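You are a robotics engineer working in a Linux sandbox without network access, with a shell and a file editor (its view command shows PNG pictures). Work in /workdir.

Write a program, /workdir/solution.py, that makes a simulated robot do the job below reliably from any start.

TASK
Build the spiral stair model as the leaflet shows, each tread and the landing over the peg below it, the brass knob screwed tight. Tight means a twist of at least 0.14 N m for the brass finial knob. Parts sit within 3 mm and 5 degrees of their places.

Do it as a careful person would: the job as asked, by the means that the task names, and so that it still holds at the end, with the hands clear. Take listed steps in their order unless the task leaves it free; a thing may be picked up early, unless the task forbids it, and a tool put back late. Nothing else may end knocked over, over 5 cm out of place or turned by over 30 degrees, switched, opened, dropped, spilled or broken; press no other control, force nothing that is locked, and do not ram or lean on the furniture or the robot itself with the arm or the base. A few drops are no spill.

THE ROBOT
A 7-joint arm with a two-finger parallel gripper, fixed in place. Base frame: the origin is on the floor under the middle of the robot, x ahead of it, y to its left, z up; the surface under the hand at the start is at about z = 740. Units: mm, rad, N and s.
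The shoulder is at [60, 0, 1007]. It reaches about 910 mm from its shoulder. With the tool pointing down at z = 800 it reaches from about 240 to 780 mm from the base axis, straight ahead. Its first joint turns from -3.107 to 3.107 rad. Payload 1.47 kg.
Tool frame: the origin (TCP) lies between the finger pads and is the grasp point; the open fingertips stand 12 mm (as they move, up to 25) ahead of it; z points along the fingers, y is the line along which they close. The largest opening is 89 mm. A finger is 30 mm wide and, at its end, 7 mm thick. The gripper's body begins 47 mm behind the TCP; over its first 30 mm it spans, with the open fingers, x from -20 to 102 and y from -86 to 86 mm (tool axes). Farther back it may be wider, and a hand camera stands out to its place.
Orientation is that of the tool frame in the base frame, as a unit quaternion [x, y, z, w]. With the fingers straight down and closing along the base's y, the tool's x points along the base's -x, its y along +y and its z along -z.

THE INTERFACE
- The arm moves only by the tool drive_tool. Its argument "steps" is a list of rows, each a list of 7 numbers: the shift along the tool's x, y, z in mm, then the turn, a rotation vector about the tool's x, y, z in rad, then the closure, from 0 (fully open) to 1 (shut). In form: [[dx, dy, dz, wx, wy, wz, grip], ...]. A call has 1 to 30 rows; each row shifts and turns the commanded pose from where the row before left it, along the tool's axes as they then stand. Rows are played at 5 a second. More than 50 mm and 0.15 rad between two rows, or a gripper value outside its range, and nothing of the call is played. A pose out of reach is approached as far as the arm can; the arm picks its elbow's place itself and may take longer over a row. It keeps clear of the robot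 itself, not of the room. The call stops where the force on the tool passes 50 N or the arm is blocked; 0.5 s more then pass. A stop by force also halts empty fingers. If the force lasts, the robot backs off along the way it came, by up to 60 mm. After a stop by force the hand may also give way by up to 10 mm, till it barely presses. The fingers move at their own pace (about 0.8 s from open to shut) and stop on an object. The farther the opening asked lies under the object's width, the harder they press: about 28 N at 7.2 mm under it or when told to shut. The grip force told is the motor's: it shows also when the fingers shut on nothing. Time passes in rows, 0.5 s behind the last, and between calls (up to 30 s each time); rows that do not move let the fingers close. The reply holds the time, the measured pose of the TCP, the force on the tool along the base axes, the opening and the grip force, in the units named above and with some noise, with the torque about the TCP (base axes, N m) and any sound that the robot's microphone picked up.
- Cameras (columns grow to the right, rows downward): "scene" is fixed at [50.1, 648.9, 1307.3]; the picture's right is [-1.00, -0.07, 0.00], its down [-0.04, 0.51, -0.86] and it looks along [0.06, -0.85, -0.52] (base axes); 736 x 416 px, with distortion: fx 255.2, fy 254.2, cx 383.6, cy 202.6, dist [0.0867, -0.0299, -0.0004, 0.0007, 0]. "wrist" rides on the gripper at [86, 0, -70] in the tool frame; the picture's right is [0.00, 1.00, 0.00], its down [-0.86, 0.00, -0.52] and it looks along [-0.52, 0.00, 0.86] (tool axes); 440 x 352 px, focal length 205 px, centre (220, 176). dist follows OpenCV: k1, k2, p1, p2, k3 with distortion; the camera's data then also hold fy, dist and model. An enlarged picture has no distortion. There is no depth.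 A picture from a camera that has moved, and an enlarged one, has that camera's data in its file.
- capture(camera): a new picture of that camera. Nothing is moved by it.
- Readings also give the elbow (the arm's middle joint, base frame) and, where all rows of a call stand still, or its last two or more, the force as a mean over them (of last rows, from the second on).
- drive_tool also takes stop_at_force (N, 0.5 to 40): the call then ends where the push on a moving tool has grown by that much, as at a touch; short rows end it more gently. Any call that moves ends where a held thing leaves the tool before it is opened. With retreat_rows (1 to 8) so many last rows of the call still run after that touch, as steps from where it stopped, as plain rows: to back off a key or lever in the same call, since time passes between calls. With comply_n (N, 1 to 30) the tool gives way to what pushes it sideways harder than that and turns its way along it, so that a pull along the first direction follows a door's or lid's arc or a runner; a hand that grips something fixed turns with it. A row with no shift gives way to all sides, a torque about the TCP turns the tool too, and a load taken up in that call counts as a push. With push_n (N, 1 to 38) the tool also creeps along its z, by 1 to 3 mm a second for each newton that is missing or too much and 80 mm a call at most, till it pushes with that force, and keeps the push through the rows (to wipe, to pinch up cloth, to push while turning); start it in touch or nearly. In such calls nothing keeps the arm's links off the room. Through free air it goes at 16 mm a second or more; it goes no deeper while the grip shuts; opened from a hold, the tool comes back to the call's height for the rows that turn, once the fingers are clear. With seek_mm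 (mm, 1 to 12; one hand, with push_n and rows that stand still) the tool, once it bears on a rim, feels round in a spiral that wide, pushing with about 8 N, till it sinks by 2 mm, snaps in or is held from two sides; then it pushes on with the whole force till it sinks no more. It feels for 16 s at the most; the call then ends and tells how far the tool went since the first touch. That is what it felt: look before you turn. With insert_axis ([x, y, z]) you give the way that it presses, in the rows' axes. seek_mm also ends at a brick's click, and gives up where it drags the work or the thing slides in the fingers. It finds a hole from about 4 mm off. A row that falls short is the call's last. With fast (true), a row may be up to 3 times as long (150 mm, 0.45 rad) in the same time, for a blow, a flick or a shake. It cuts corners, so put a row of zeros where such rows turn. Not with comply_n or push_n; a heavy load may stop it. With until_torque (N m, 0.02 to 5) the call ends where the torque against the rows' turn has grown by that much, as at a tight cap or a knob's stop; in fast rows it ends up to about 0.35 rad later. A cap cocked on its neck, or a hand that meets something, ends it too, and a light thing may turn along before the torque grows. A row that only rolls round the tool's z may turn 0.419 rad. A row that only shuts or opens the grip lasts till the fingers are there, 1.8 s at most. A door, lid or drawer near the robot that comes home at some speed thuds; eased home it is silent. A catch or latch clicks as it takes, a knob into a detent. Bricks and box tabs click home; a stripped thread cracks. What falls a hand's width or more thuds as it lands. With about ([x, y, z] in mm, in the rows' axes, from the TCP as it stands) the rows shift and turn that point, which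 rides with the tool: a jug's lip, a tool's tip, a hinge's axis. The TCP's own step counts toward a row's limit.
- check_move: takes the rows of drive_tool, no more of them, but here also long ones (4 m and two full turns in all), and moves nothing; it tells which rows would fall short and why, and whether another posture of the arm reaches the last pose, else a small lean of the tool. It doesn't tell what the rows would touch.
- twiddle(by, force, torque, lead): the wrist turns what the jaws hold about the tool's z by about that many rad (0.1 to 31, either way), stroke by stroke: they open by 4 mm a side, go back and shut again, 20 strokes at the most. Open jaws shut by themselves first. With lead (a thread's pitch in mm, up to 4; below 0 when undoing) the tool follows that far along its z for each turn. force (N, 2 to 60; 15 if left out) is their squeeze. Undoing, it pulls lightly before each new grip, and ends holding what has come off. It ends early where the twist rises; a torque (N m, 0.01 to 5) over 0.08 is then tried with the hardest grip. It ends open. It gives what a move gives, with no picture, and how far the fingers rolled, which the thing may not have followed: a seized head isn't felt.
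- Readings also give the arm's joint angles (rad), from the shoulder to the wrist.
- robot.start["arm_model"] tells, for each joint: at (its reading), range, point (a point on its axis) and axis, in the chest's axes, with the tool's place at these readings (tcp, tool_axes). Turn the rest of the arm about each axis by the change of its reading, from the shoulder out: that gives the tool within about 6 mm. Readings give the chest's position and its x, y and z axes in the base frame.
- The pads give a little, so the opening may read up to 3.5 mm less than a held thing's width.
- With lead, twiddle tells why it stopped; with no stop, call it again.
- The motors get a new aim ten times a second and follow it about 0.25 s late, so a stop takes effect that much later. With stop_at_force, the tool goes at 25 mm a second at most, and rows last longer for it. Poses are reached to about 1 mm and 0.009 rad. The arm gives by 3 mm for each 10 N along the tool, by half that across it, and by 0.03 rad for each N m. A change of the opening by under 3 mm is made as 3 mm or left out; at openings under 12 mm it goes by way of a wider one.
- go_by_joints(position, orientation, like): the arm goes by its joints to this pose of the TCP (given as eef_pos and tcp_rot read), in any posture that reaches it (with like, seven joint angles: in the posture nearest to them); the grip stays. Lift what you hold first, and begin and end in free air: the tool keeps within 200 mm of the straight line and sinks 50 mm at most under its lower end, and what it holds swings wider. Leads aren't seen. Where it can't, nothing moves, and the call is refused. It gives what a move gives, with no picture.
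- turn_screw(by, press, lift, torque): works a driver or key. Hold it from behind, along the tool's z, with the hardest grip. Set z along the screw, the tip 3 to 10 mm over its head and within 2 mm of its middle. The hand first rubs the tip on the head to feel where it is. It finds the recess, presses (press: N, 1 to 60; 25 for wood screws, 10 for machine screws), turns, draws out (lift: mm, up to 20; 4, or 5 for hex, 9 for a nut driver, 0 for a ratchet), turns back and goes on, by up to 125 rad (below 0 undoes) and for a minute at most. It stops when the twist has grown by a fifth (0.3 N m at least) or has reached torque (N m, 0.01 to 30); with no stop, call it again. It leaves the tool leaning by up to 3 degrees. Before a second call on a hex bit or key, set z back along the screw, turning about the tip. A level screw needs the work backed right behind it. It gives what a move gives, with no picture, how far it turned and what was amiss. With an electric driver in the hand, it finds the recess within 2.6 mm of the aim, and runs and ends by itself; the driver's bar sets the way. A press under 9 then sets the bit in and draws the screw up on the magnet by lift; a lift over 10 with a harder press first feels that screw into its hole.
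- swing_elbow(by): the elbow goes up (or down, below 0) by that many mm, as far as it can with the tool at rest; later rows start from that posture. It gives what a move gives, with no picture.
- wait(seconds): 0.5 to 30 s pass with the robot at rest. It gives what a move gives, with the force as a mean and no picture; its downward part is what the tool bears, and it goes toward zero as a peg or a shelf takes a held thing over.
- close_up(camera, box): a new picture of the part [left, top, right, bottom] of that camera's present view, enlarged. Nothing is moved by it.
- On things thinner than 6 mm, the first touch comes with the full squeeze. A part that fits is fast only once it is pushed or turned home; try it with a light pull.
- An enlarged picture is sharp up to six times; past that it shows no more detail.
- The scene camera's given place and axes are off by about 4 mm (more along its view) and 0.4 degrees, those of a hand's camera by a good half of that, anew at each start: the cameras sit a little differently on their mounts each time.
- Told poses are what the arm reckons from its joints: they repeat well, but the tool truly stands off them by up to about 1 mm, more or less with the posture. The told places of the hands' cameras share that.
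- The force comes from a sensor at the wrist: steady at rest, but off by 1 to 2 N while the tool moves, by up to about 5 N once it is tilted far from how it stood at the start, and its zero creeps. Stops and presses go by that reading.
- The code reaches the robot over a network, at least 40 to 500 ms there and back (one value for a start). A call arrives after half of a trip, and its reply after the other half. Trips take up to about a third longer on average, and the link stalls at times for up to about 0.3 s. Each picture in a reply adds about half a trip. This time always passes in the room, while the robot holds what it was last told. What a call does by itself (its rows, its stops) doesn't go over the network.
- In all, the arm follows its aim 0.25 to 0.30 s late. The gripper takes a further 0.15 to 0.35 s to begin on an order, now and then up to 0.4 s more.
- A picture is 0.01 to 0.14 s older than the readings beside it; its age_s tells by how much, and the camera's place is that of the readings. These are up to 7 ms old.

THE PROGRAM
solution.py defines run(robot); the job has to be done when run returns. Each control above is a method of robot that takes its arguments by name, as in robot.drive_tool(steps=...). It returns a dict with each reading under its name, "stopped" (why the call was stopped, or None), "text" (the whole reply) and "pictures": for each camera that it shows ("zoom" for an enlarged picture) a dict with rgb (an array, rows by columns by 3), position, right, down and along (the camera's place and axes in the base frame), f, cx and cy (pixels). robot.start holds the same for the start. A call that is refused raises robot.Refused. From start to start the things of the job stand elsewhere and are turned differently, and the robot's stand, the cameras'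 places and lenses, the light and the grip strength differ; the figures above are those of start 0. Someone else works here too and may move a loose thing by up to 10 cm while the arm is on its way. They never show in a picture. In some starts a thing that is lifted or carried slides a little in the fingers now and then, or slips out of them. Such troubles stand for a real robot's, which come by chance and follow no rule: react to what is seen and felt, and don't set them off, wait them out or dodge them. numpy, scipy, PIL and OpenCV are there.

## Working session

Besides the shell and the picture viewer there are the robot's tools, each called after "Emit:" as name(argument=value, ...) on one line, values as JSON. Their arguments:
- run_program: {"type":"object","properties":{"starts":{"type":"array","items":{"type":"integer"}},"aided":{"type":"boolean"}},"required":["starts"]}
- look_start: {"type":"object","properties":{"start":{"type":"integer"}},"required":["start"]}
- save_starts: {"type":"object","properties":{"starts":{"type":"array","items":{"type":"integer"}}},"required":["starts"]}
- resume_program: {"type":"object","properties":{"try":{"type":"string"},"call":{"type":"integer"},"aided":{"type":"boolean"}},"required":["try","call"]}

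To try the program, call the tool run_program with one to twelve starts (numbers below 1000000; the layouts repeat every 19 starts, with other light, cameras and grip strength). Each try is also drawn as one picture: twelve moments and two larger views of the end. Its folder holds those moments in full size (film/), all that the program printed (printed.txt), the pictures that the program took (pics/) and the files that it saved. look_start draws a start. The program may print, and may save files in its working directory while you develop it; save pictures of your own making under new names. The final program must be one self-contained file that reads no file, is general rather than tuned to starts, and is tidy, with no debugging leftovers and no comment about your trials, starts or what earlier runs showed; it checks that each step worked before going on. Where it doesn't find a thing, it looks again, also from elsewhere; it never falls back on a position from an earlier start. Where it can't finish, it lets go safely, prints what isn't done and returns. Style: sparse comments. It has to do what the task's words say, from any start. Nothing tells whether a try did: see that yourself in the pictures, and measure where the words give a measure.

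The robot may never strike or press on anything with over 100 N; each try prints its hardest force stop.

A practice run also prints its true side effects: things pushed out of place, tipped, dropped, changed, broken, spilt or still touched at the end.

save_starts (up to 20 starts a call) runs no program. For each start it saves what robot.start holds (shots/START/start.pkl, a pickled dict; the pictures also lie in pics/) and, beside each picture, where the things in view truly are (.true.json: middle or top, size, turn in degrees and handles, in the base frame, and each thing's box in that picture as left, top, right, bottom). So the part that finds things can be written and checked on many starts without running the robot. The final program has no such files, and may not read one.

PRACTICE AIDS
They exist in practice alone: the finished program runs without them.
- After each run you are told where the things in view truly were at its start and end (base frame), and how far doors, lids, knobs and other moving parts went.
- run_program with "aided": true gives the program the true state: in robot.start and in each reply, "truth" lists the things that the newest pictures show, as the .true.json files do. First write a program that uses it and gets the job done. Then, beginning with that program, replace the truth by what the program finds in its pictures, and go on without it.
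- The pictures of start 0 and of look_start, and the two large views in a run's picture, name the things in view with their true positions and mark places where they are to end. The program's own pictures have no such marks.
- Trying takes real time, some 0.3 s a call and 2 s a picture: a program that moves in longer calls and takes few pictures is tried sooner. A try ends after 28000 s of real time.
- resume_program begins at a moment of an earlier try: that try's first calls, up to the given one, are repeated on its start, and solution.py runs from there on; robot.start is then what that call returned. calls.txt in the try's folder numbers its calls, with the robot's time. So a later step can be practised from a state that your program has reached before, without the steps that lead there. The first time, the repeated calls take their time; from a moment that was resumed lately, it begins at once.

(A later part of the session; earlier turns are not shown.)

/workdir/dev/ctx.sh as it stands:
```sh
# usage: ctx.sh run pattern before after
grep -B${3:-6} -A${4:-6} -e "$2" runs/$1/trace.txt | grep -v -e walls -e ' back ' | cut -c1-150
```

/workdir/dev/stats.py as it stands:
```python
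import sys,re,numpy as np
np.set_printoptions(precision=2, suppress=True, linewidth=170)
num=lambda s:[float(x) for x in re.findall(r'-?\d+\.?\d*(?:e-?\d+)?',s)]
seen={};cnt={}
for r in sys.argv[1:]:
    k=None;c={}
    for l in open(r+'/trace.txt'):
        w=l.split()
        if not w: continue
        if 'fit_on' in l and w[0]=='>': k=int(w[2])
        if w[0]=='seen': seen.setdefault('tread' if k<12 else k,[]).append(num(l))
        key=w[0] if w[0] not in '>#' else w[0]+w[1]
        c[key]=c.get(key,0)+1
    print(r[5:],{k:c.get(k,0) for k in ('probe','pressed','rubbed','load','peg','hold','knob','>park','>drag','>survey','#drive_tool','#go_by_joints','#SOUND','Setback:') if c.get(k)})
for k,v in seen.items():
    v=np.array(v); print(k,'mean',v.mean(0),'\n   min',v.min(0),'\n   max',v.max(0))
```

Emit:
run_program(starts=[20,23,25,26,27,29], aided=true)

```text
start 20: the program ran to its end; ended at 1261 s after 648 calls; force stops 0; side effects: none; picture: runs/029_start20/film.png
truly, at the start (base frame, mm): stair tread middle [742.0, 203.0, 751.0], turned -61.0 degrees; stair tread middle [702.0, -127.0, 751.0], turned 177.0 degrees; stair tread middle [501.0, -51.0, 751.0], turned -98.0 degrees; stair tread middle [500.0, -422.0, 751.0], turned -1.0 degrees; stair tread middle [693.0, 94.0, 751.0], turned 16.0 degrees; stair tread middle [463.0, -272.0, 751.0], turned 105.0 degrees; stair tread middle [515.0, 303.0, 751.0], turned 141.0 degrees; stair tread middle [613.0, -321.0, 751.0], turned 52.0 degrees; stair tread middle [439.0, 183.0, 751.0], turned 154.0 degrees; stair tread middle [546.0, -168.0, 751.0], turned 90.0 degrees; stair tread middle [407.0, 4.0, 751.0], turned -110.0 degrees; stair tread middle [733.0, -44.0, 751.0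], turned 91.0 degrees; stair landing middle [745.0, -269.0, 747.0], turned 169.0 degrees; newel sleeve middle [821.0, 31.0, 754.0], turned 120.0 degrees; brass finial knob middle [597.0, 152.0, 750.0], turned 145.0 degrees
truly, at the end (base frame, mm): stair tread middle [595.0, -82.0, 899.0], turned -107.0 degrees; stair tread middle [575.0, -37.0, 839.0], turned 157.0 degrees; stair tread middle [632.0, -31.0, 765.0], turned 35.0 degrees; stair tread middle [622.0, -78.0, 929.0], turned -59.0 degrees; stair tread middle [609.0, -17.0, 795.0], turned 83.0 degrees; stair tread middle [572.0, -51.0, 854.0], turned -179.0 degrees; stair tread middle [609.0, -83.0, 914.0], turned -83.0 degrees; stair tread middle [575.0, -64.0, 869.0], turned -155.0 degrees; stair tread middle [583.0, -75.0, 884.0], turned -131.0 degrees; stair tread middle [595.0, -19.0, 810.0], turned 108.0 degrees; stair tread middle [583.0, -26.0, 824.0], turned 132.0 degrees; stair tread middle [622.0, -21.0, 780.0], turned 60.0 degrees; stair landing middle [640.0, -59.0, 941.0], turned -36.0 degrees; newel sleeve middle [605.0, -50.0, 963.0], turned 172.0 degrees; brass finial knob middle [605.0, -50.0, 988.0], turned -114.0 degrees
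built 15 
15 yaw -0.9 0.1 -0.9 0.1 0.1 1.1 1.1 1.1 1.1 1.1 1.1 1.1 0.1 maxpos 1.7

start 23: the program ran to its end; ended at 1322 s after 644 calls; force stops 0; side effects: none; picture: runs/029_start23/film.png
truly, at the start (base frame, mm): stair tread middle [423.0, 624.0, 751.0], turned 27.0 degrees; stair tread middle [756.0, -27.0, 751.0], turned -150.0 degrees; stair tread middle [383.0, 456.0, 751.0], turned 14.0 degrees; stair tread middle [741.0, -122.0, 751.0], turned 24.0 degrees; stair tread middle [512.0, 426.0, 751.0], turned 12.0 degrees; stair tread middle [487.0, 120.0, 751.0], turned 16.0 degrees; stair tread middle [436.0, 195.0, 751.0], turned -19.0 degrees; stair tread middle [554.0, -100.0, 751.0], turned -88.0 degrees; stair tread middle [441.0, 293.0, 751.0], turned 151.0 degrees; stair tread middle [586.0, 3.0, 751.0], turned 147.0 degrees; stair tread middle [683.0, 324.0, 751.0], turned 128.0 degrees; stair tread middle [423.0, 18.0, 751.0], turned 58.0 degrees; stair landing middle [794.0, 165.0, 747.0], turned -61.0 degrees; newel sleeve middle [709.0, 211.0, 754.0], turned -109.0 degrees; brass finial knob middle [693.0, 446.0, 750.0], turned -143.0 degrees
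truly, at the end (base frame, mm): stair tread middle [622.0, 171.0, 929.0], turned -59.0 degrees; stair tread middle [575.0, 186.0, 869.0], turned -155.0 degrees; stair tread middle [596.0, 168.0, 899.0], turned -107.0 degrees; stair tread middle [610.0, 167.0, 914.0], turned -82.0 degrees; stair tread middle [575.0, 213.0, 839.0], turned 156.0 degrees; stair tread middle [632.0, 219.0, 765.0], turned 36.0 degrees; stair tread middle [609.0, 233.0, 795.0], turned 84.0 degrees; stair tread middle [583.0, 175.0, 884.0], turned -131.0 degrees; stair tread middle [595.0, 231.0, 810.0], turned 107.0 degrees; stair tread middle [583.0, 224.0, 824.0], turned 132.0 degrees; stair tread middle [622.0, 228.0, 780.0], turned 59.0 degrees; stair tread middle [572.0, 199.0, 854.0], turned 180.0 degrees; stair landing middle [640.0, 191.0, 941.0], turned -36.0 degrees; newel sleeve middle [605.0, 200.0, 963.0], turned -54.0 degrees; brass finial knob middle [605.0, 200.0, 988.0], turned -57.0 degrees
built 15 
15 yaw -0.2 -1.2 -0.2 -1.2 -0.2 -0.2 -0.2 0.8 0.8 0.8 1.8 0.8 -0.2 maxpos 2.1

start 25: the program ran to its end; ended at 1196 s after 674 calls; force stops 0; side effects: none; picture: runs/029_start25/film.png
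truly, at the start (base frame, mm): stair tread middle [462.0, 55.0, 751.0], turned 105.0 degrees; stair tread middle [541.0, -232.0, 751.0], turned -166.0 degrees; stair tread middle [413.0, 257.0, 751.0], turned 179.0 degrees; stair tread middle [667.0, -259.0, 751.0], turned 165.0 degrees; stair tread middle [561.0, 332.0, 751.0], turned 121.0 degrees; stair tread middle [772.0, -374.0, 751.0], turned 160.0 degrees; stair tread middle [703.0, 53.0, 751.0], turned 165.0 degrees; stair tread middle [446.0, -77.0, 751.0], turned 49.0 degrees; stair tread middle [747.0, -108.0, 751.0], turned 125.0 degrees; stair tread middle [617.0, -353.0, 751.0], turned -102.0 degrees; stair tread middle [524.0, 212.0, 751.0], turned 114.0 degrees; stair tread middle [419.0, -381.0, 751.0], turned 119.0 degrees; stair landing middle [850.0, -185.0, 747.0], turned -110.0 degrees; newel sleeve middle [749.0, 304.0, 754.0], turned 143.0 degrees; brass finial knob middle [682.0, 397.0, 750.0], turned 81.0 degrees
truly, at the end (base frame, mm): stair tread middle [595.0, -19.0, 810.0], turned 108.0 degrees; stair tread middle [583.0, -26.0, 824.0], turned 132.0 degrees; stair tread middle [575.0, -64.0, 869.0], turned -155.0 degrees; stair tread middle [575.0, -37.0, 839.0], turned 156.0 degrees; stair tread middle [622.0, -79.0, 929.0], turned -59.0 degrees; stair tread middle [595.0, -82.0, 899.0], turned -107.0 degrees; stair tread middle [632.0, -31.0, 765.0], turned 35.0 degrees; stair tread middle [609.0, -18.0, 795.0], turned 82.0 degrees; stair tread middle [622.0, -22.0, 780.0], turned 58.0 degrees; stair tread middle [583.0, -75.0, 884.0], turned -131.0 degrees; stair tread middle [572.0, -51.0, 854.0], turned -179.0 degrees; stair tread middle [609.0, -83.0, 914.0], turned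 -83.0 degrees; stair landing middle [640.0, -59.0, 941.0], turned -37.0 degrees; newel sleeve middle [605.0, -50.0, 963.0], turned -141.0 degrees; brass finial knob middle [605.0, -50.0, 988.0], turned 179.0 degrees
built 15 k7@364 the fingers did not close on the tread; k7@368 the tread is no longer where it was
15 yaw -1.0 -2.0 -2.0 -0.0 -0.0 -0.0 1.0 1.0 1.0 1.0 1.0 1.0 -1.0 maxpos 1.8

start 26: the program ran to its end; ended at 1327 s after 672 calls; force stops 0; side effects: none; picture: runs/029_start26/film.png
truly, at the start (base frame, mm): stair tread middle [732.0, 284.0, 751.0], turned -164.0 degrees; stair tread middle [482.0, 34.0, 751.0], turned -168.0 degrees; stair tread middle [504.0, 191.0, 751.0], turned 135.0 degrees; stair tread middle [550.0, -366.0, 751.0], turned 109.0 degrees; stair tread middle [569.0, 335.0, 751.0], turned 0.0 degrees; stair tread middle [574.0, -155.0, 751.0], turned -177.0 degrees; stair tread middle [617.0, 185.0, 751.0], turned -22.0 degrees; stair tread middle [354.0, -240.0, 751.0], turned -162.0 degrees; stair tread middle [402.0, 291.0, 751.0], turned 74.0 degrees; stair tread middle [758.0, -83.0, 751.0], turned 14.0 degrees; stair tread middle [756.0, 121.0, 751.0], turned 67.0 degrees; stair tread middle [413.0, -62.0, 751.0], turned -80.0 degrees; stair landing middle [869.0, -173.0, 747.0], turned 170.0 degrees; newel sleeve middle [664.0, 113.0, 754.0], turned -140.0 degrees; brass finial knob middle [661.0, 400.0, 750.0], turned 56.0 degrees
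truly, at the end (base frame, mm): stair tread middle [575.0, -14.0, 869.0], turned -155.0 degrees; stair tread middle [583.0, 24.0, 824.0], turned 132.0 degrees; stair tread middle [622.0, -28.0, 929.0], turned -58.0 degrees; stair tread middle [583.0, -25.0, 884.0], turned -131.0 degrees; stair tread middle [622.0, 28.0, 780.0], turned 59.0 degrees; stair tread middle [609.0, 33.0, 795.0], turned 84.0 degrees; stair tread middle [596.0, -32.0, 899.0], turned -107.0 degrees; stair tread middle [610.0, -33.0, 914.0], turned -83.0 degrees; stair tread middle [572.0, -1.0, 854.0], turned -179.0 degrees; stair tread middle [575.0, 13.0, 839.0], turned 157.0 degrees; stair tread middle [595.0, 31.0, 810.0], turned 108.0 degrees; stair landing middle [640.0, -9.0, 941.0], turned -36.0 degrees; newel sleeve middle [605.0, 0.0, 963.0], turned -96.0 degrees; brass finial knob middle [605.0, 0.0, 988.0], turned 154.0 degrees
built 15 k0@46 the tread is no longer where it was; k8@422 the tread slipped out of the fingers
14 yaw -1.0 -0.0 -0.0 -0.0 1.0 1.0 1.0 1.0 1.0 1.0 2.0 -0.0 0.0 maxpos 1.8

start 27: the program ran to its end; ended at 1235 s after 671 calls; force stops 0; side effects: none; picture: runs/029_start27/film.png
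truly, at the start (base frame, mm): stair tread middle [578.0, 68.0, 751.0], turned 79.0 degrees; stair tread middle [686.0, -456.0, 751.0], turned -98.0 degrees; stair tread middle [542.0, 256.0, 751.0], turned -143.0 degrees; stair tread middle [336.0, -308.0, 751.0], turned 30.0 degrees; stair tread middle [675.0, 194.0, 751.0], turned -73.0 degrees; stair tread middle [584.0, -224.0, 751.0], turned -76.0 degrees; stair tread middle [496.0, 147.0, 751.0], turned -110.0 degrees; stair tread middle [837.0, -112.0, 751.0], turned 57.0 degrees; stair tread middle [702.0, 92.0, 751.0], turned 32.0 degrees; stair tread middle [742.0, -2.0, 751.0], turned 176.0 degrees; stair tread middle [791.0, 306.0, 751.0], turned -53.0 degrees; stair tread middle [477.0, -236.0, 751.0], turned 111.0 degrees; stair landing middle [680.0, -205.0, 747.0], turned -56.0 degrees; newel sleeve middle [787.0, 178.0, 754.0], turned -21.0 degrees; brass finial knob middle [512.0, -144.0, 750.0], turned -48.0 degrees
truly, at the end (base frame, mm): stair tread middle [632.0, -31.0, 765.0], turned 35.0 degrees; stair tread middle [595.0, -82.0, 899.0], turned -107.0 degrees; stair tread middle [583.0, -75.0, 884.0], turned -132.0 degrees; stair tread middle [622.0, -79.0, 929.0], turned -60.0 degrees; stair tread middle [575.0, -64.0, 869.0], turned -155.0 degrees; stair tread middle [595.0, -19.0, 810.0], turned 108.0 degrees; stair tread middle [575.0, -37.0, 839.0], turned 156.0 degrees; stair tread middle [622.0, -22.0, 780.0], turned 59.0 degrees; stair tread middle [609.0, -17.0, 795.0], turned 83.0 degrees; stair tread middle [583.0, -26.0, 824.0], turned 132.0 degrees; stair tread middle [609.0, -83.0, 914.0], turned -84.0 degrees; stair tread middle [572.0, -51.0, 854.0], turned -180.0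 degrees; stair landing middle [640.0, -59.0, 941.0], turned -37.0 degrees; newel sleeve middle [605.0, -50.0, 963.0], turned 50.0 degrees; brass finial knob middle [605.0, -50.0, 988.0], turned 38.0 degrees
built 15 k14@642 the knob is no longer where it was
15 yaw -1.2 -1.2 -1.2 -0.2 -0.2 -0.2 -0.2 0.8 -0.2 0.8 -0.2 -0.2 -1.2 maxpos 1.6

start 29: the program ran to its end; ended at 1283 s after 710 calls; force stops 0; side effects: none; picture: runs/029_start29/film.png
truly, at the start (base frame, mm): stair tread middle [418.0, 67.0, 751.0], turned 150.0 degrees; stair tread middle [412.0, -200.0, 751.0], turned 10.0 degrees; stair tread middle [504.0, 350.0, 751.0], turned -13.0 degrees; stair tread middle [618.0, -81.0, 751.0], turned 85.0 degrees; stair tread middle [766.0, 346.0, 751.0], turned 89.0 degrees; stair tread middle [429.0, -39.0, 751.0], turned 165.0 degrees; stair tread middle [517.0, 245.0, 751.0], turned -61.0 degrees; stair tread middle [727.0, 201.0, 751.0], turned 80.0 degrees; stair tread middle [630.0, 294.0, 751.0], turned -161.0 degrees; stair tread middle [625.0, -199.0, 751.0], turned -120.0 degrees; stair tread middle [683.0, 475.0, 751.0], turned 130.0 degrees; stair tread middle [745.0, -59.0, 751.0], turned 156.0 degrees; stair landing middle [549.0, -70.0, 747.0], turned 91.0 degrees; newel sleeve middle [697.0, 72.0, 754.0], turned -36.0 degrees; brass finial knob middle [581.0, 545.0, 750.0], turned 103.0 degrees
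truly, at the end (base frame, mm): stair tread middle [595.0, 131.0, 809.0], turned 108.0 degrees; stair tread middle [622.0, 71.0, 929.0], turned -59.0 degrees; stair tread middle [583.0, 75.0, 884.0], turned -132.0 degrees; stair tread middle [622.0, 128.0, 780.0], turned 59.0 degrees; stair tread middle [595.0, 68.0, 899.0], turned -108.0 degrees; stair tread middle [572.0, 99.0, 854.0], turned 180.0 degrees; stair tread middle [632.0, 119.0, 765.0], turned 35.0 degrees; stair tread middle [609.0, 133.0, 795.0], turned 83.0 degrees; stair tread middle [583.0, 124.0, 824.0], turned 131.0 degrees; stair tread middle [609.0, 67.0, 914.0], turned -84.0 degrees; stair tread middle [575.0, 86.0, 869.0], turned -157.0 degrees; stair tread middle [575.0, 113.0, 839.0], turned 155.0 degrees; stair landing middle [640.0, 91.0, 941.0], turned -36.0 degrees; newel sleeve middle [605.0, 100.0, 963.0], turned 39.0 degrees; brass finial knob middle [605.0, 100.0, 988.0], turned -175.0 degrees
built 15 k2@190 the tread has moved in the fingers
15 yaw -1.0 -1.0 -1.0 -0.0 -1.0 -1.0 -0.0 -1.0 -0.0 -0.0 -0.0 1.0 -0.0 maxpos 1.5
```

```bash
cd /workdir; python dev/stats.py runs/029_* | head -6; bash dev/ctx.sh 029_start29 'Setback' 12 12; echo =====; bash dev/ctx.sh 029_start26 'Setback.*slipped' 4 5;  grep -h -e '^ *knob' -e '^ *pull' -e 'rose to' runs/029_*/trace.txt | cut -c1-130
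```

```text
029_start20 {'probe': 14, 'rubbed': 2, 'load': 30, 'peg': 13, 'hold': 2, 'knob': 1, '>park': 5, '>survey': 1}
029_start23 {'probe': 14, 'rubbed': 2, 'load': 29, 'peg': 13, 'hold': 2, 'knob': 1, '>park': 4, '>drag': 1, '>survey': 1}
029_start25 {'probe': 14, 'rubbed': 5, 'load': 30, 'peg': 13, 'hold': 2, 'knob': 1, '>park': 3, '>drag': 2, '>survey': 2, 'Setback:': 2}
029_start26 {'probe': 14, 'rubbed': 4, 'load': 29, 'peg': 14, 'hold': 4, 'knob': 1, '>park': 5, '>survey': 1, '#go_by_joints': 1, '#SOUND': 1, 'Setback:': 2}
029_start27 {'probe': 14, 'rubbed': 1, 'load': 29, 'peg': 13, 'hold': 1, 'knob': 1, '>park': 4, '>drag': 2, '>survey': 1, 'Setback:': 1}
029_start29 {'probe': 15, 'rubbed': 5, 'load': 31, 'peg': 13, 'hold': 2, 'knob': 1, '>park': 5, '>drag': 2, '>survey': 1, 'Setback:': 1}
    seen [-0.03 -0.44  0.14] [-1.48  0.89 -0.58] 0.95
step @161 built 2 loose 13
> pick tread[437. 184.]/81 [4] @161 270s
> fit_on 2 @168 284s
    probe [ 0.49 -0.19  0.  ] True -5.32 at [ 0.68 -0.43  0.  ] F [ 0.08  0.21 -0.4 ]
    shoulder False -9.73 [-0.54 -0.31 -0.  ] [0.3  0.03 0.3 ]
      rubbed -9.65 [0.94 0.52 2.8 ]
    shoulder True -13.05 [-0.41 -0.37  0.  ] [0.77 1.1  3.6 ]
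    load 167 [-3.52  0.79 -0.9 ]
  ! fit_on: Trouble('the tread has moved in the fingers')
Setback: the tread has moved in the fingers.
step @191 built 2 loose 12
> withdraw 2  @191 315s
> park  @192 319s
step @200 built 2 loose 13
> review 2 @200 330s
    seen [ 0.32 -0.63  0.17] [-1.63  0.51 -0.49] 0.96
step @204 built 2 loose 13
> search 1 @204 333s
> pick tread[460. 208.]/83 [4] @204 333s
> fit_on 2 @210 348s
    probe [ 0.24 -0.25  0.  ] True -5.42 at [ 0.53  0.05 -0.  ] F [-0.2  -0.02 -0.3 ]
=====
> fit_on 8 @419 747s
  # go_by_joints @422: the held thing left the tool; the commanded pose is now the measured one F=[0.8, -4.4, 1.6] w=0.0 z=1057.4 
  # SOUND @422 thud
  ! fit_on: Trouble('the tread slipped out of the fingers')
Setback: the tread slipped out of the fingers.
step @423 built 8 loose 6
> search 1 @423 751s
> pick tread[565. 173.]/-70 [60] @424 751s
> park  @430 767s
step @437 built 8 loose 7
    knob [0. 0. 0.] -1.57 -2.26 [-0.23  0.48  3.2 ] None
    pull -2.26 [-0.58  0.11 -4.9 ]
    # twiddle @645: the twist at the wrist rose to the torque asked for F=[0.2, -0.3, 0.3] w=40.0 z=1007.2 1.885
    knob [0. 0. 0.] -1.89 -2.49 [-0.33  2.32  3.2 ] None
    pull -2.39 [ 1.63  6.1  -2.58]
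    # twiddle @640: the twist at the wrist rose to the torque asked for F=[0.5, -0.2, 0.1] w=40.5 z=1004.9 2.391
    knob [0. 0. 0.] -1.95 -2.44 [ 0.38 -0.62  0.5 ] None
    pull -2.34 [ 0.29 -0.42 -7.4 ]
    # twiddle @670: the twist at the wrist rose to the torque asked for F=[-0.5, 0.1, 0.4] w=39.5 z=1007.0 1.466
    knob [0. 0. 0.] -1.88 -2.38 [0.05 0.49 3.4 ] None
    pull -2.38 [-0.24  0.37 -7.8 ]
    # twiddle @668: the twist at the wrist rose to the torque asked for F=[0.2, 0.0, 0.9] w=40.1 z=1006.2 2.077
    knob [0. 0. 0.] -1.56 -2.16 [ 3.7   2.58 -0.51] None
    pull -2.06 [ 4.56  3.81 -4.72]
    # twiddle @667: the twist at the wrist rose to the torque asked for F=[0.6, 0.3, 0.5] w=41.1 z=1006.0 1.92
    knob [0. 0. 0.] -2.01 -2.6 [0.39 0.72 3.2 ] None
    pull -2.6 [ 0.04  0.66 -7.2 ]
    # twiddle @704: the twist at the wrist rose to the torque asked for F=[0.3, -1.0, 0.0] w=39.3 z=1006.3 2.409
```

```bash
cd /workdir; ls; ls dev dev/src runs | head -120; wc -l dev/src/*.py; cat dev/build.sh
```

```text
__pycache__
dev
pics
runs
shots
solution.py
start0
dev:
base.py
bases.pkl
build.sh
ctx.sh
drift.py
exp1.py
exp2.py
exp3.py
exp4.py
exp5.py
exp6.py
exp7.py
kin.py
lib.py
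log.py
m.py
maps.py
mock.py
mockall.sh
mont.py
show.sh
src
stats.py
t_arm.py
t_c2.py
t_c3.py
t_c4.py
t_c5.py
t_cal.py
t_col.py
t_det.py
t_hold.py
t_hold2.py
t_hold3.py
t_kin.py
t_knob.py
t_knob2.py
t_plan.py
t_plan2.py
t_seen.py
t_sur.py
t_x.py
t_y.py

dev/src:
00_head.py
10_kin.py
15_frames.py
20_parts.py
25_body.py
30_vision.py
40_plan.py
50_arm.py
60_job.py

runs:
002_start1
003_start2
004_start2
005_start2
006_start2
007_start5
008_start5
009_start5
010_start5
011_start5
012_start0
012_start1
012_start10
012_start11
012_start12
012_start2
012_start3
012_start4
012_start6
012_start7
012_start8
012_start9
013_start13
013_start14
013_start15
013_start16
013_start17
013_start18
014_start9
015_start9
016_start9
017_start9
018_start9
019_start9
020_start9
021_start0
021_start3
021_start9
022_start0
022_start2
022_start3
023_start2
024_start2
025_start2
026_start0
027_start19
027_start21
027_start22
027_start24
027_start28
027_start36
028_start24
029_start20
029_start23
029_start25
029_start26
029_start27
029_start29
   14 dev/src/00_head.py
   67 dev/src/10_kin.py
   51 dev/src/15_frames.py
  121 dev/src/20_parts.py
   59 dev/src/25_body.py
  350 dev/src/30_vision.py
  331 dev/src/40_plan.py
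   64 dev/src/50_arm.py
  571 dev/src/60_job.py
 1628 total
#!/bin/bash
# usage: build.sh [extra dev file ...]
cd /workdir; cat dev/src/*.py "$@" > solution.py; python -m py_compile solution.py && wc -l solution.py
```

```bash
cd /workdir; cat dev/src/00_head.py dev/src/10_kin.py dev/src/15_frames.py dev/src/20_parts.py dev/src/25_body.py
```

```text
"""Builds the spiral stair model: twelve treads, the landing, the sleeve and the knob."""
import itertools

import cv2
import numpy as np
from scipy.sparse.csgraph import dijkstra
from scipy.spatial import cKDTree
from scipy.spatial.transform import Rotation


class Trouble(Exception):
    """A step did not work out."""


SHOULDER = np.array([60.0, 0.0, 1007.0])
UPPER, UPPER_OFF, FORE, FORE_OFF, WRIST_OFF, HAND = 293.0, 52.5, 342.5, 77.5, 76.0, 246.8
Q_MIN = np.array([-3.054, -2.024, -3.054, -0.052, -3.054, -1.658, -3.054])
Q_MAX = np.array([3.054, 2.059, 3.054, 3.159, 3.054, 3.106, 3.054])


def dot(a, b):
    return (a * b).sum(-1)


def unit(a):
    return a / np.maximum(np.linalg.norm(a, axis=-1, keepdims=True), 1e-9)


def spin(v, axis, angle):
    """Turns v about an axis that is square to it."""
    return v * np.cos(angle)[..., None] + np.cross(axis, v) * np.sin(angle)[..., None]


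def angle_about(a, b, axis):
    return np.arctan2(dot(np.cross(a, b), axis), dot(a, b))


def forward(q):
    """Frames (origin, axes) of the forearm, the wrist link and the tool."""
    q = np.moveaxis(np.asarray(q, float), -1, 0)
    up = np.array([0.0, 0.0, 1.0])
    a2 = spin(np.array([0.0, 1.0, 0.0]), up, q[0])
    a3 = spin(up, a2, q[1])
    a4 = spin(a2, a3, q[2])
    elbow = SHOULDER + UPPER * a3 + UPPER_OFF * np.cross(a4, a3)
    a5 = spin(a3, a4, q[3])
    wrist = elbow + FORE * a5 - FORE_OFF * np.cross(a4, a5)
    a6 = spin(a4, a5, q[4])
    z = spin(a5, a6, q[5])
    out = np.cross(z, a6)
    x = spin(out, z, q[6])
    return ((wrist, np.stack([np.cross(a6, a5), a6, a5], -1)),
            (wrist, np.stack([-out, a6, z], -1)),
            (wrist + WRIST_OFF * out + HAND * z, np.stack([x, np.cross(z, x), z], -1)))


def inverse(p, R, q7):
    """All postures for a tool pose, four for each angle of the last joint; NaN where there is none."""
    q7 = np.asarray(q7, float)[:, None, None]
    sign6, sign2 = np.array([1.0, -1.0])[:, None], np.array([1.0, -1.0])
    z = R[:, 2]
    out = spin(R[:, 0], z, -q7)
    a6 = np.cross(out, z)
    wrist = p - HAND * z - WRIST_OFF * out
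    d = np.linalg.norm(wrist - SHOULDER, axis=-1)
    line = unit(wrist - SHOULDER)
    l1, l2 = np.hypot(UPPER, UPPER_OFF), np.hypot(FORE, FORE_OFF)
    with np.errstate(invalid='ignore'):
        at_wrist = np.arccos((d * d + l2 * l2 - l1 * l1) / (2 * d * l2)) + np.arctan2(FORE_OFF, FORE)
        at_shoulder = np.arccos((d * d + l1 * l1 - l2 * l2) / (2 * d * l1)) + np.arctan2(UPPER_OFF, UPPER)
        a, b = dot(out, line), dot(z, line)
        q6 = np.arctan2(a, b) + sign6 * np.arccos(np.cos(at_wrist) / np.hypot(a, b))
    q6 = (q6 + np.pi) % (2 * np.pi) - np.pi
    a5 = spin(z, a6, -q6)
    a4 = unit(np.cross(line, a5))
    a3 = spin(line, a4, -at_shoulder)
    q1 = np.arctan2(sign2 * a3[..., 1], sign2 * a3[..., 0])
    q2 = sign2 * np.arccos(np.clip(a3[..., 2], -1, 1))
    q3 = angle_about(np.stack([-np.sin(q1), np.cos(q1), 0 * q1], -1), a4, a3)
    q = np.broadcast_arrays(q1, q2, q3, at_wrist + at_shoulder, angle_about(a4, a6, a5), q6, q7)
    return np.stack(q, -1).reshape(-1, 7)


def frame(p=(0, 0, 0), R=np.eye(3)):
    T = np.eye(4)
    T[:3, :3], T[:3, 3] = R, p
    return T


def turn(axis, angle):
    return frame(R=Rotation.from_euler(axis, angle).as_matrix())


def flat(x, y, z, yaw):
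    return frame((x, y, z)) @ turn('z', yaw)


def twist(v):
    return frame(v[:3], Rotation.from_rotvec(v[3:]).as_matrix())


def apply(T, P):
    return np.asarray(P, float) @ T[:3, :3].T + T[:3, 3]


def inv(T):
    return frame(-T[:3, :3].T @ T[:3, 3], T[:3, :3].T)


def shifted(T, by):
    return frame(by) @ T


def yaw_of(T):
    return np.arctan2(T[1, 0], T[0, 0])


def tilt_of(T):
    return np.arccos(np.clip(T[2, 2], -1, 1))


def wrap(a):
    return (a + np.pi) % (2 * np.pi) - np.pi


def rotvec(T):
    return Rotation.from_matrix(T[:3, :3]).as_rotvec()


def hand_at(p, yaw, lean=0.0):
    """Tool pose with the camera on the side of yaw, and the wrist leaning to that side."""
    return flat(*p, yaw) @ turn('y', lean) @ turn('x', np.pi)


# ---- The kit (mm). A part's frame lies at the bottom of its post hole, with x along the part.

TABLE = 740.0
BASE_RADIUS, BASE_HEIGHT = 78.0, 14.0
POST_RADIUS, POST_HEIGHT = 4.0, 233.0
HOLE_RADIUS, PEG_HEIGHT = 4.5, 7.0
STEP_ANGLE = np.radians(24)
PEG = 34 * np.array([np.cos(STEP_ANGLE / 2), np.sin(STEP_ANGLE / 2)])
SOCKET = PEG * [1, -1]
THREAD_PITCH, TIGHT = 1.25, 0.14
MARK = np.array([[16.0, -14], [74, -14], [74, 14], [16, 14]])
STRIP = np.array([[42, -11.5], [77, -11.5], [77, -8.5], [42, -8.5]])


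def ring(radius, n):
    a = np.arange(n) * 2 * np.pi / n
    return radius * np.stack([np.cos(a), np.sin(a)], 1)


def at_height(xy, z):
    return np.column_stack([xy, np.full(len(xy), float(z))])


def polygon_edges(corners, z, dark_outside=True, spacing=2.0):
    """Edge samples as rows of point, tangent and the direction to the darker side."""
    rows = []
    for a, b in zip(corners, np.roll(corners, -1, 0)):
        n = max(1, round(np.linalg.norm(b - a) / spacing))
        t = unit(b - a)
        d = np.array([t[1], -t[0]]) * (1 if dark_outside else -1)
        rows += [[*(a + (b - a) * (k + 0.5) / n), z, *t, 0, *d, 0] for k in range(n)]
    return np.array(rows)


def circle_edges(centre, radius, z, dark_outside=True, n=20):
    out = at_height(ring(1, n), 0)
    return np.hstack([[*centre, z] + radius * out, np.cross([0, 0, 1], out), out if dark_outside else -out])


def outline_edges(view, T, vertices, dark_outside):
    """Edge samples along the silhouette of a convex body."""
    uv = view.project(apply(T, vertices)).astype(np.float32)
    hull = vertices[cv2.convexHull(uv, returnPoints=False)[:, 0]]
    rows = []
    for a, b in zip(hull, np.roll(hull, -1, 0)):
        n = max(1, round(np.linalg.norm(b - a) / 1.5))
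        rows += [[*(a + (b - a) * (k + 0.5) / n), *unit(b - a)] for k in range(n)]
    rows = np.array(rows)
    out = unit(rows[:, :3] - vertices.mean(0))
    return np.hstack([rows, out if dark_outside else -out])


def slab_points(outline, height):
    """Points on the top and round the sides of a prism."""
    rim = polygon_edges(outline, height, spacing=4)[:, :2]
    low, high = outline.min(0), outline.max(0)
    grid = itertools.product(np.arange(low[0] + 4, high[0], 7), np.arange(low[1] + 4, high[1], 7))
    inner = [p for p in grid if cv2.pointPolygonTest(outline.astype(np.float32), p, False) > 0]
    return np.vstack([at_height(np.vstack([outline, rim, inner]), height), at_height(rim, height / 3)])


class Kind:
    def __init__(self, name, outline, height, colour, width):
        self.name, self.outline, self.height, self.colour, self.width = name, outline, height, colour, width
        self.vertices = np.vstack([at_height(outline, 0), at_height(outline, height)])
        self.points = slab_points(outline, height)
        self.middle = (self.vertices.min(0) + self.vertices.max(0)) / 2
        self.half = np.ptp(self.vertices, axis=0) / 2
        self.round = self.half[0] < 20
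        self.openings = (width + 16, width + 7)
        self.grip_height = 8.0 if height > 25 else 2.2


class Slab(Kind):
    def __init__(self, name, outline, colour, width, pegged):
        super().__init__(name, outline, 15.0, colour, width)
        self.rim, self.foot = polygon_edges(outline, 15), polygon_edges(outline, 0)
        self.marks = np.vstack([circle_edges((0, 0), HOLE_RADIUS, 15, False), circle_edges(SOCKET, 3.1, 15, False, 16)])
        if pegged:
            self.marks = np.vstack([self.marks, polygon_edges(STRIP, 15, False, 1.5)])
            self.points = np.vstack([self.points, at_height(PEG + ring(2.5, 4), 15 + PEG_HEIGHT)])

    def edges(self, view, T, on_table):
        if on_table:
            return [(np.vstack([self.rim, self.marks]), view.red)]
        facing = dot(self.foot[:, 6:], apply(inv(T), view.eye) - self.foot[:, :3]) > 25
        return [(self.marks, view.red), (np.vstack([self.rim, self.foot[facing]]), view.level)]


class Sleeve(Kind):
    def edges(self, view, T, on_table):
        rim = circle_edges((0, 0), 10, self.height, n=32)
        near = rim[rim[:, 6:] @ apply(inv(T), view.eye) > 30]
        hole = circle_edges((0, 0), HOLE_RADIUS, self.height, False)
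        return [(outline_edges(view, T, self.vertices, False), view.green), (np.vstack([hole, near]), 2 * view.red)]


class Knob(Kind):
    def edges(self, view, T, on_table):
        body = np.vstack([at_height(self.outline, 0), at_height(self.outline, 15), at_height(ring(11.4, 12), 19), [0, 0, 21]])
        return [(outline_edges(view, T, body, True), view.gold if on_table else view.level)]


POST_TIP = np.vstack([at_height(ring(radius, 24), POST_HEIGHT - down) for radius, down in ((3, 0), (4, 1.5), (4, 12))])
NOSE = ring(14, 16)[4:13]
TREAD = Slab('tread', np.vstack([[80, -14], [80, 14], NOSE]), 'wood', 28, True)
LANDING = Slab('landing', np.vstack([[80, -14], [80, 40], [22, 40], NOSE[1:]]), 'white', 54, False)
SLEEVE = Sleeve('sleeve', ring(10, 32), 28.0, 'black', 20)
KNOB = Knob('knob', ring(13.46, 12), 21.0, 'brass', 26)
ORDER = [TREAD] * 12 + [LANDING, SLEEVE, KNOB]
# The overhanging stack rolls forward round the post as it grows and is clamped, so each part is set back by that much.
SET_BACK = np.radians(np.interp(range(len(ORDER)), (1, 4, 7.5, 12), (0, 1.9, 3.4, 1.4)))


class Part:
    def __init__(self, kind, pose):
        self.kind, self.pose = kind, pose
        self.middle = apply(pose, kind.middle)
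        self.points = apply(pose, kind.points)


# ---- The robot's shape, as rounded boxes: rows of centre, half size and rounding.

OPEN = 89.0
CAMERA = frame((85.75, 0, -70.95), np.array([[0, 1, 0], [-0.8558, 0, -0.5173], [-0.5173, 0, 0.8558]]).T)


def fingertip(opening):
    """How far the fingertips stand ahead of the TCP."""
    return np.sqrt(50 ** 2 - (opening / 2 - 11) ** 2) - 24.8


def box(x, y, z):
    spans = np.array([x, y, z], float)
    return [*spans.mean(1), *np.abs(spans[:, 1] - spans[:, 0]) / 2, 0]


def balls(a, b, n):
    return [[*s[:3], 0, 0, 0, s[3]] for s in np.linspace(a, b, n)]


def finger_boxes(opening):
    y, t = opening / 2, fingertip(opening)
    side = [((-15, 15), (y, y + 7), (t - 15, t)), ((-16, 16), (y, y + 14), (t - 45, t - 15)),
            ((-14, 14), (y, y + 22), (t - 55, t - 32)), ((-12, 12), (y + 5, y + 37), (t - 75, t - 47)),
            ((-10, 10), (y + 10, min(y + 52, 87)), (t - 100, t - 62))]
    return np.array([box(xs, s * np.array(ys), zs) for xs, ys, zs in side for s in (1, -1)])


HAND_BOXES = np.array([box((-27, 29), (-52, 52), (-85, -45)), box((-36, 37), (-50, 50), (-150, -85)),
                       box((-30, 30), (-58, 58), (-176, -150)), box((-58, -25), (-20, 20), (-120, -79)),
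                       box((72, 113), (-17, 17), (-102, -55)), box((35, 85), (-7, 7), (-126, -85))])
FOREARM_BOXES = np.array(balls((0, -25, 0, 42), (0, -58, 0, 44), 2) + balls((0, -66, -35, 40), (0, -68, -100, 38), 3)
                         + balls((0, -55, -135, 40), (0, -10, -185, 44), 3) + balls((0, 0, -215, 46), (0, 0, -340, 55), 5)
                         + balls((0, -22, -40, 37), (0, -8, -150, 38), 5))
WRIST_BOXES = np.array(balls((0, 5, 0, 42), (-76, 0, 0, 45), 4) + balls((-76, 0, 25, 42), (-76, 0, 85, 39), 4)
                       + [[-40, 0, 28, 0, 0, 0, 36]])


def box_corners(b):
    return b[:3] + b[3:6] * np.array(list(itertools.product((-1, 1), repeat=3)))


def gap(origins, axes, boxes, obstacles, far=30.0):
    """Distance, at each pose, from the boxes to the table and the obstacles (rows of point and radius)."""
    up = axes[:, 2]
    bottoms = origins[:, 2:] + up @ boxes[:, :3].T - np.abs(up) @ boxes[:, 3:6].T - boxes[:, 6]
    least = np.minimum(bottoms.min(1) - TABLE, far)
    size = boxes[:, 3:6] + boxes[:, 6:] + far + 20
    low, high = (boxes[:, :3] - size).min(0), (boxes[:, :3] + size).max(0)
    centres, extents = origins + axes @ ((low + high) / 2), np.abs(axes) @ ((high - low) / 2)
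    near = obstacles[((obstacles[:, :3] > (centres - extents).min(0)) & (obstacles[:, :3] < (centres + extents).max(0))).all(1)]
    local = (near[:, :3] - origins[:, None]) @ axes
    pose, point = np.nonzero(((local > low) & (local < high)).all(-1))
    out = np.abs(local[pose, point].astype(np.float32)[:, None] - boxes[:, :3].astype(np.float32)) - boxes[:, 3:6].astype(np.float32)
    distance = np.sqrt(dot(np.maximum(out, 0), out)) + np.minimum(out.max(-1), 0) - boxes[:, 6]
    np.minimum.at(least, pose, distance.min(1) - near[point, 3])
    return least
```

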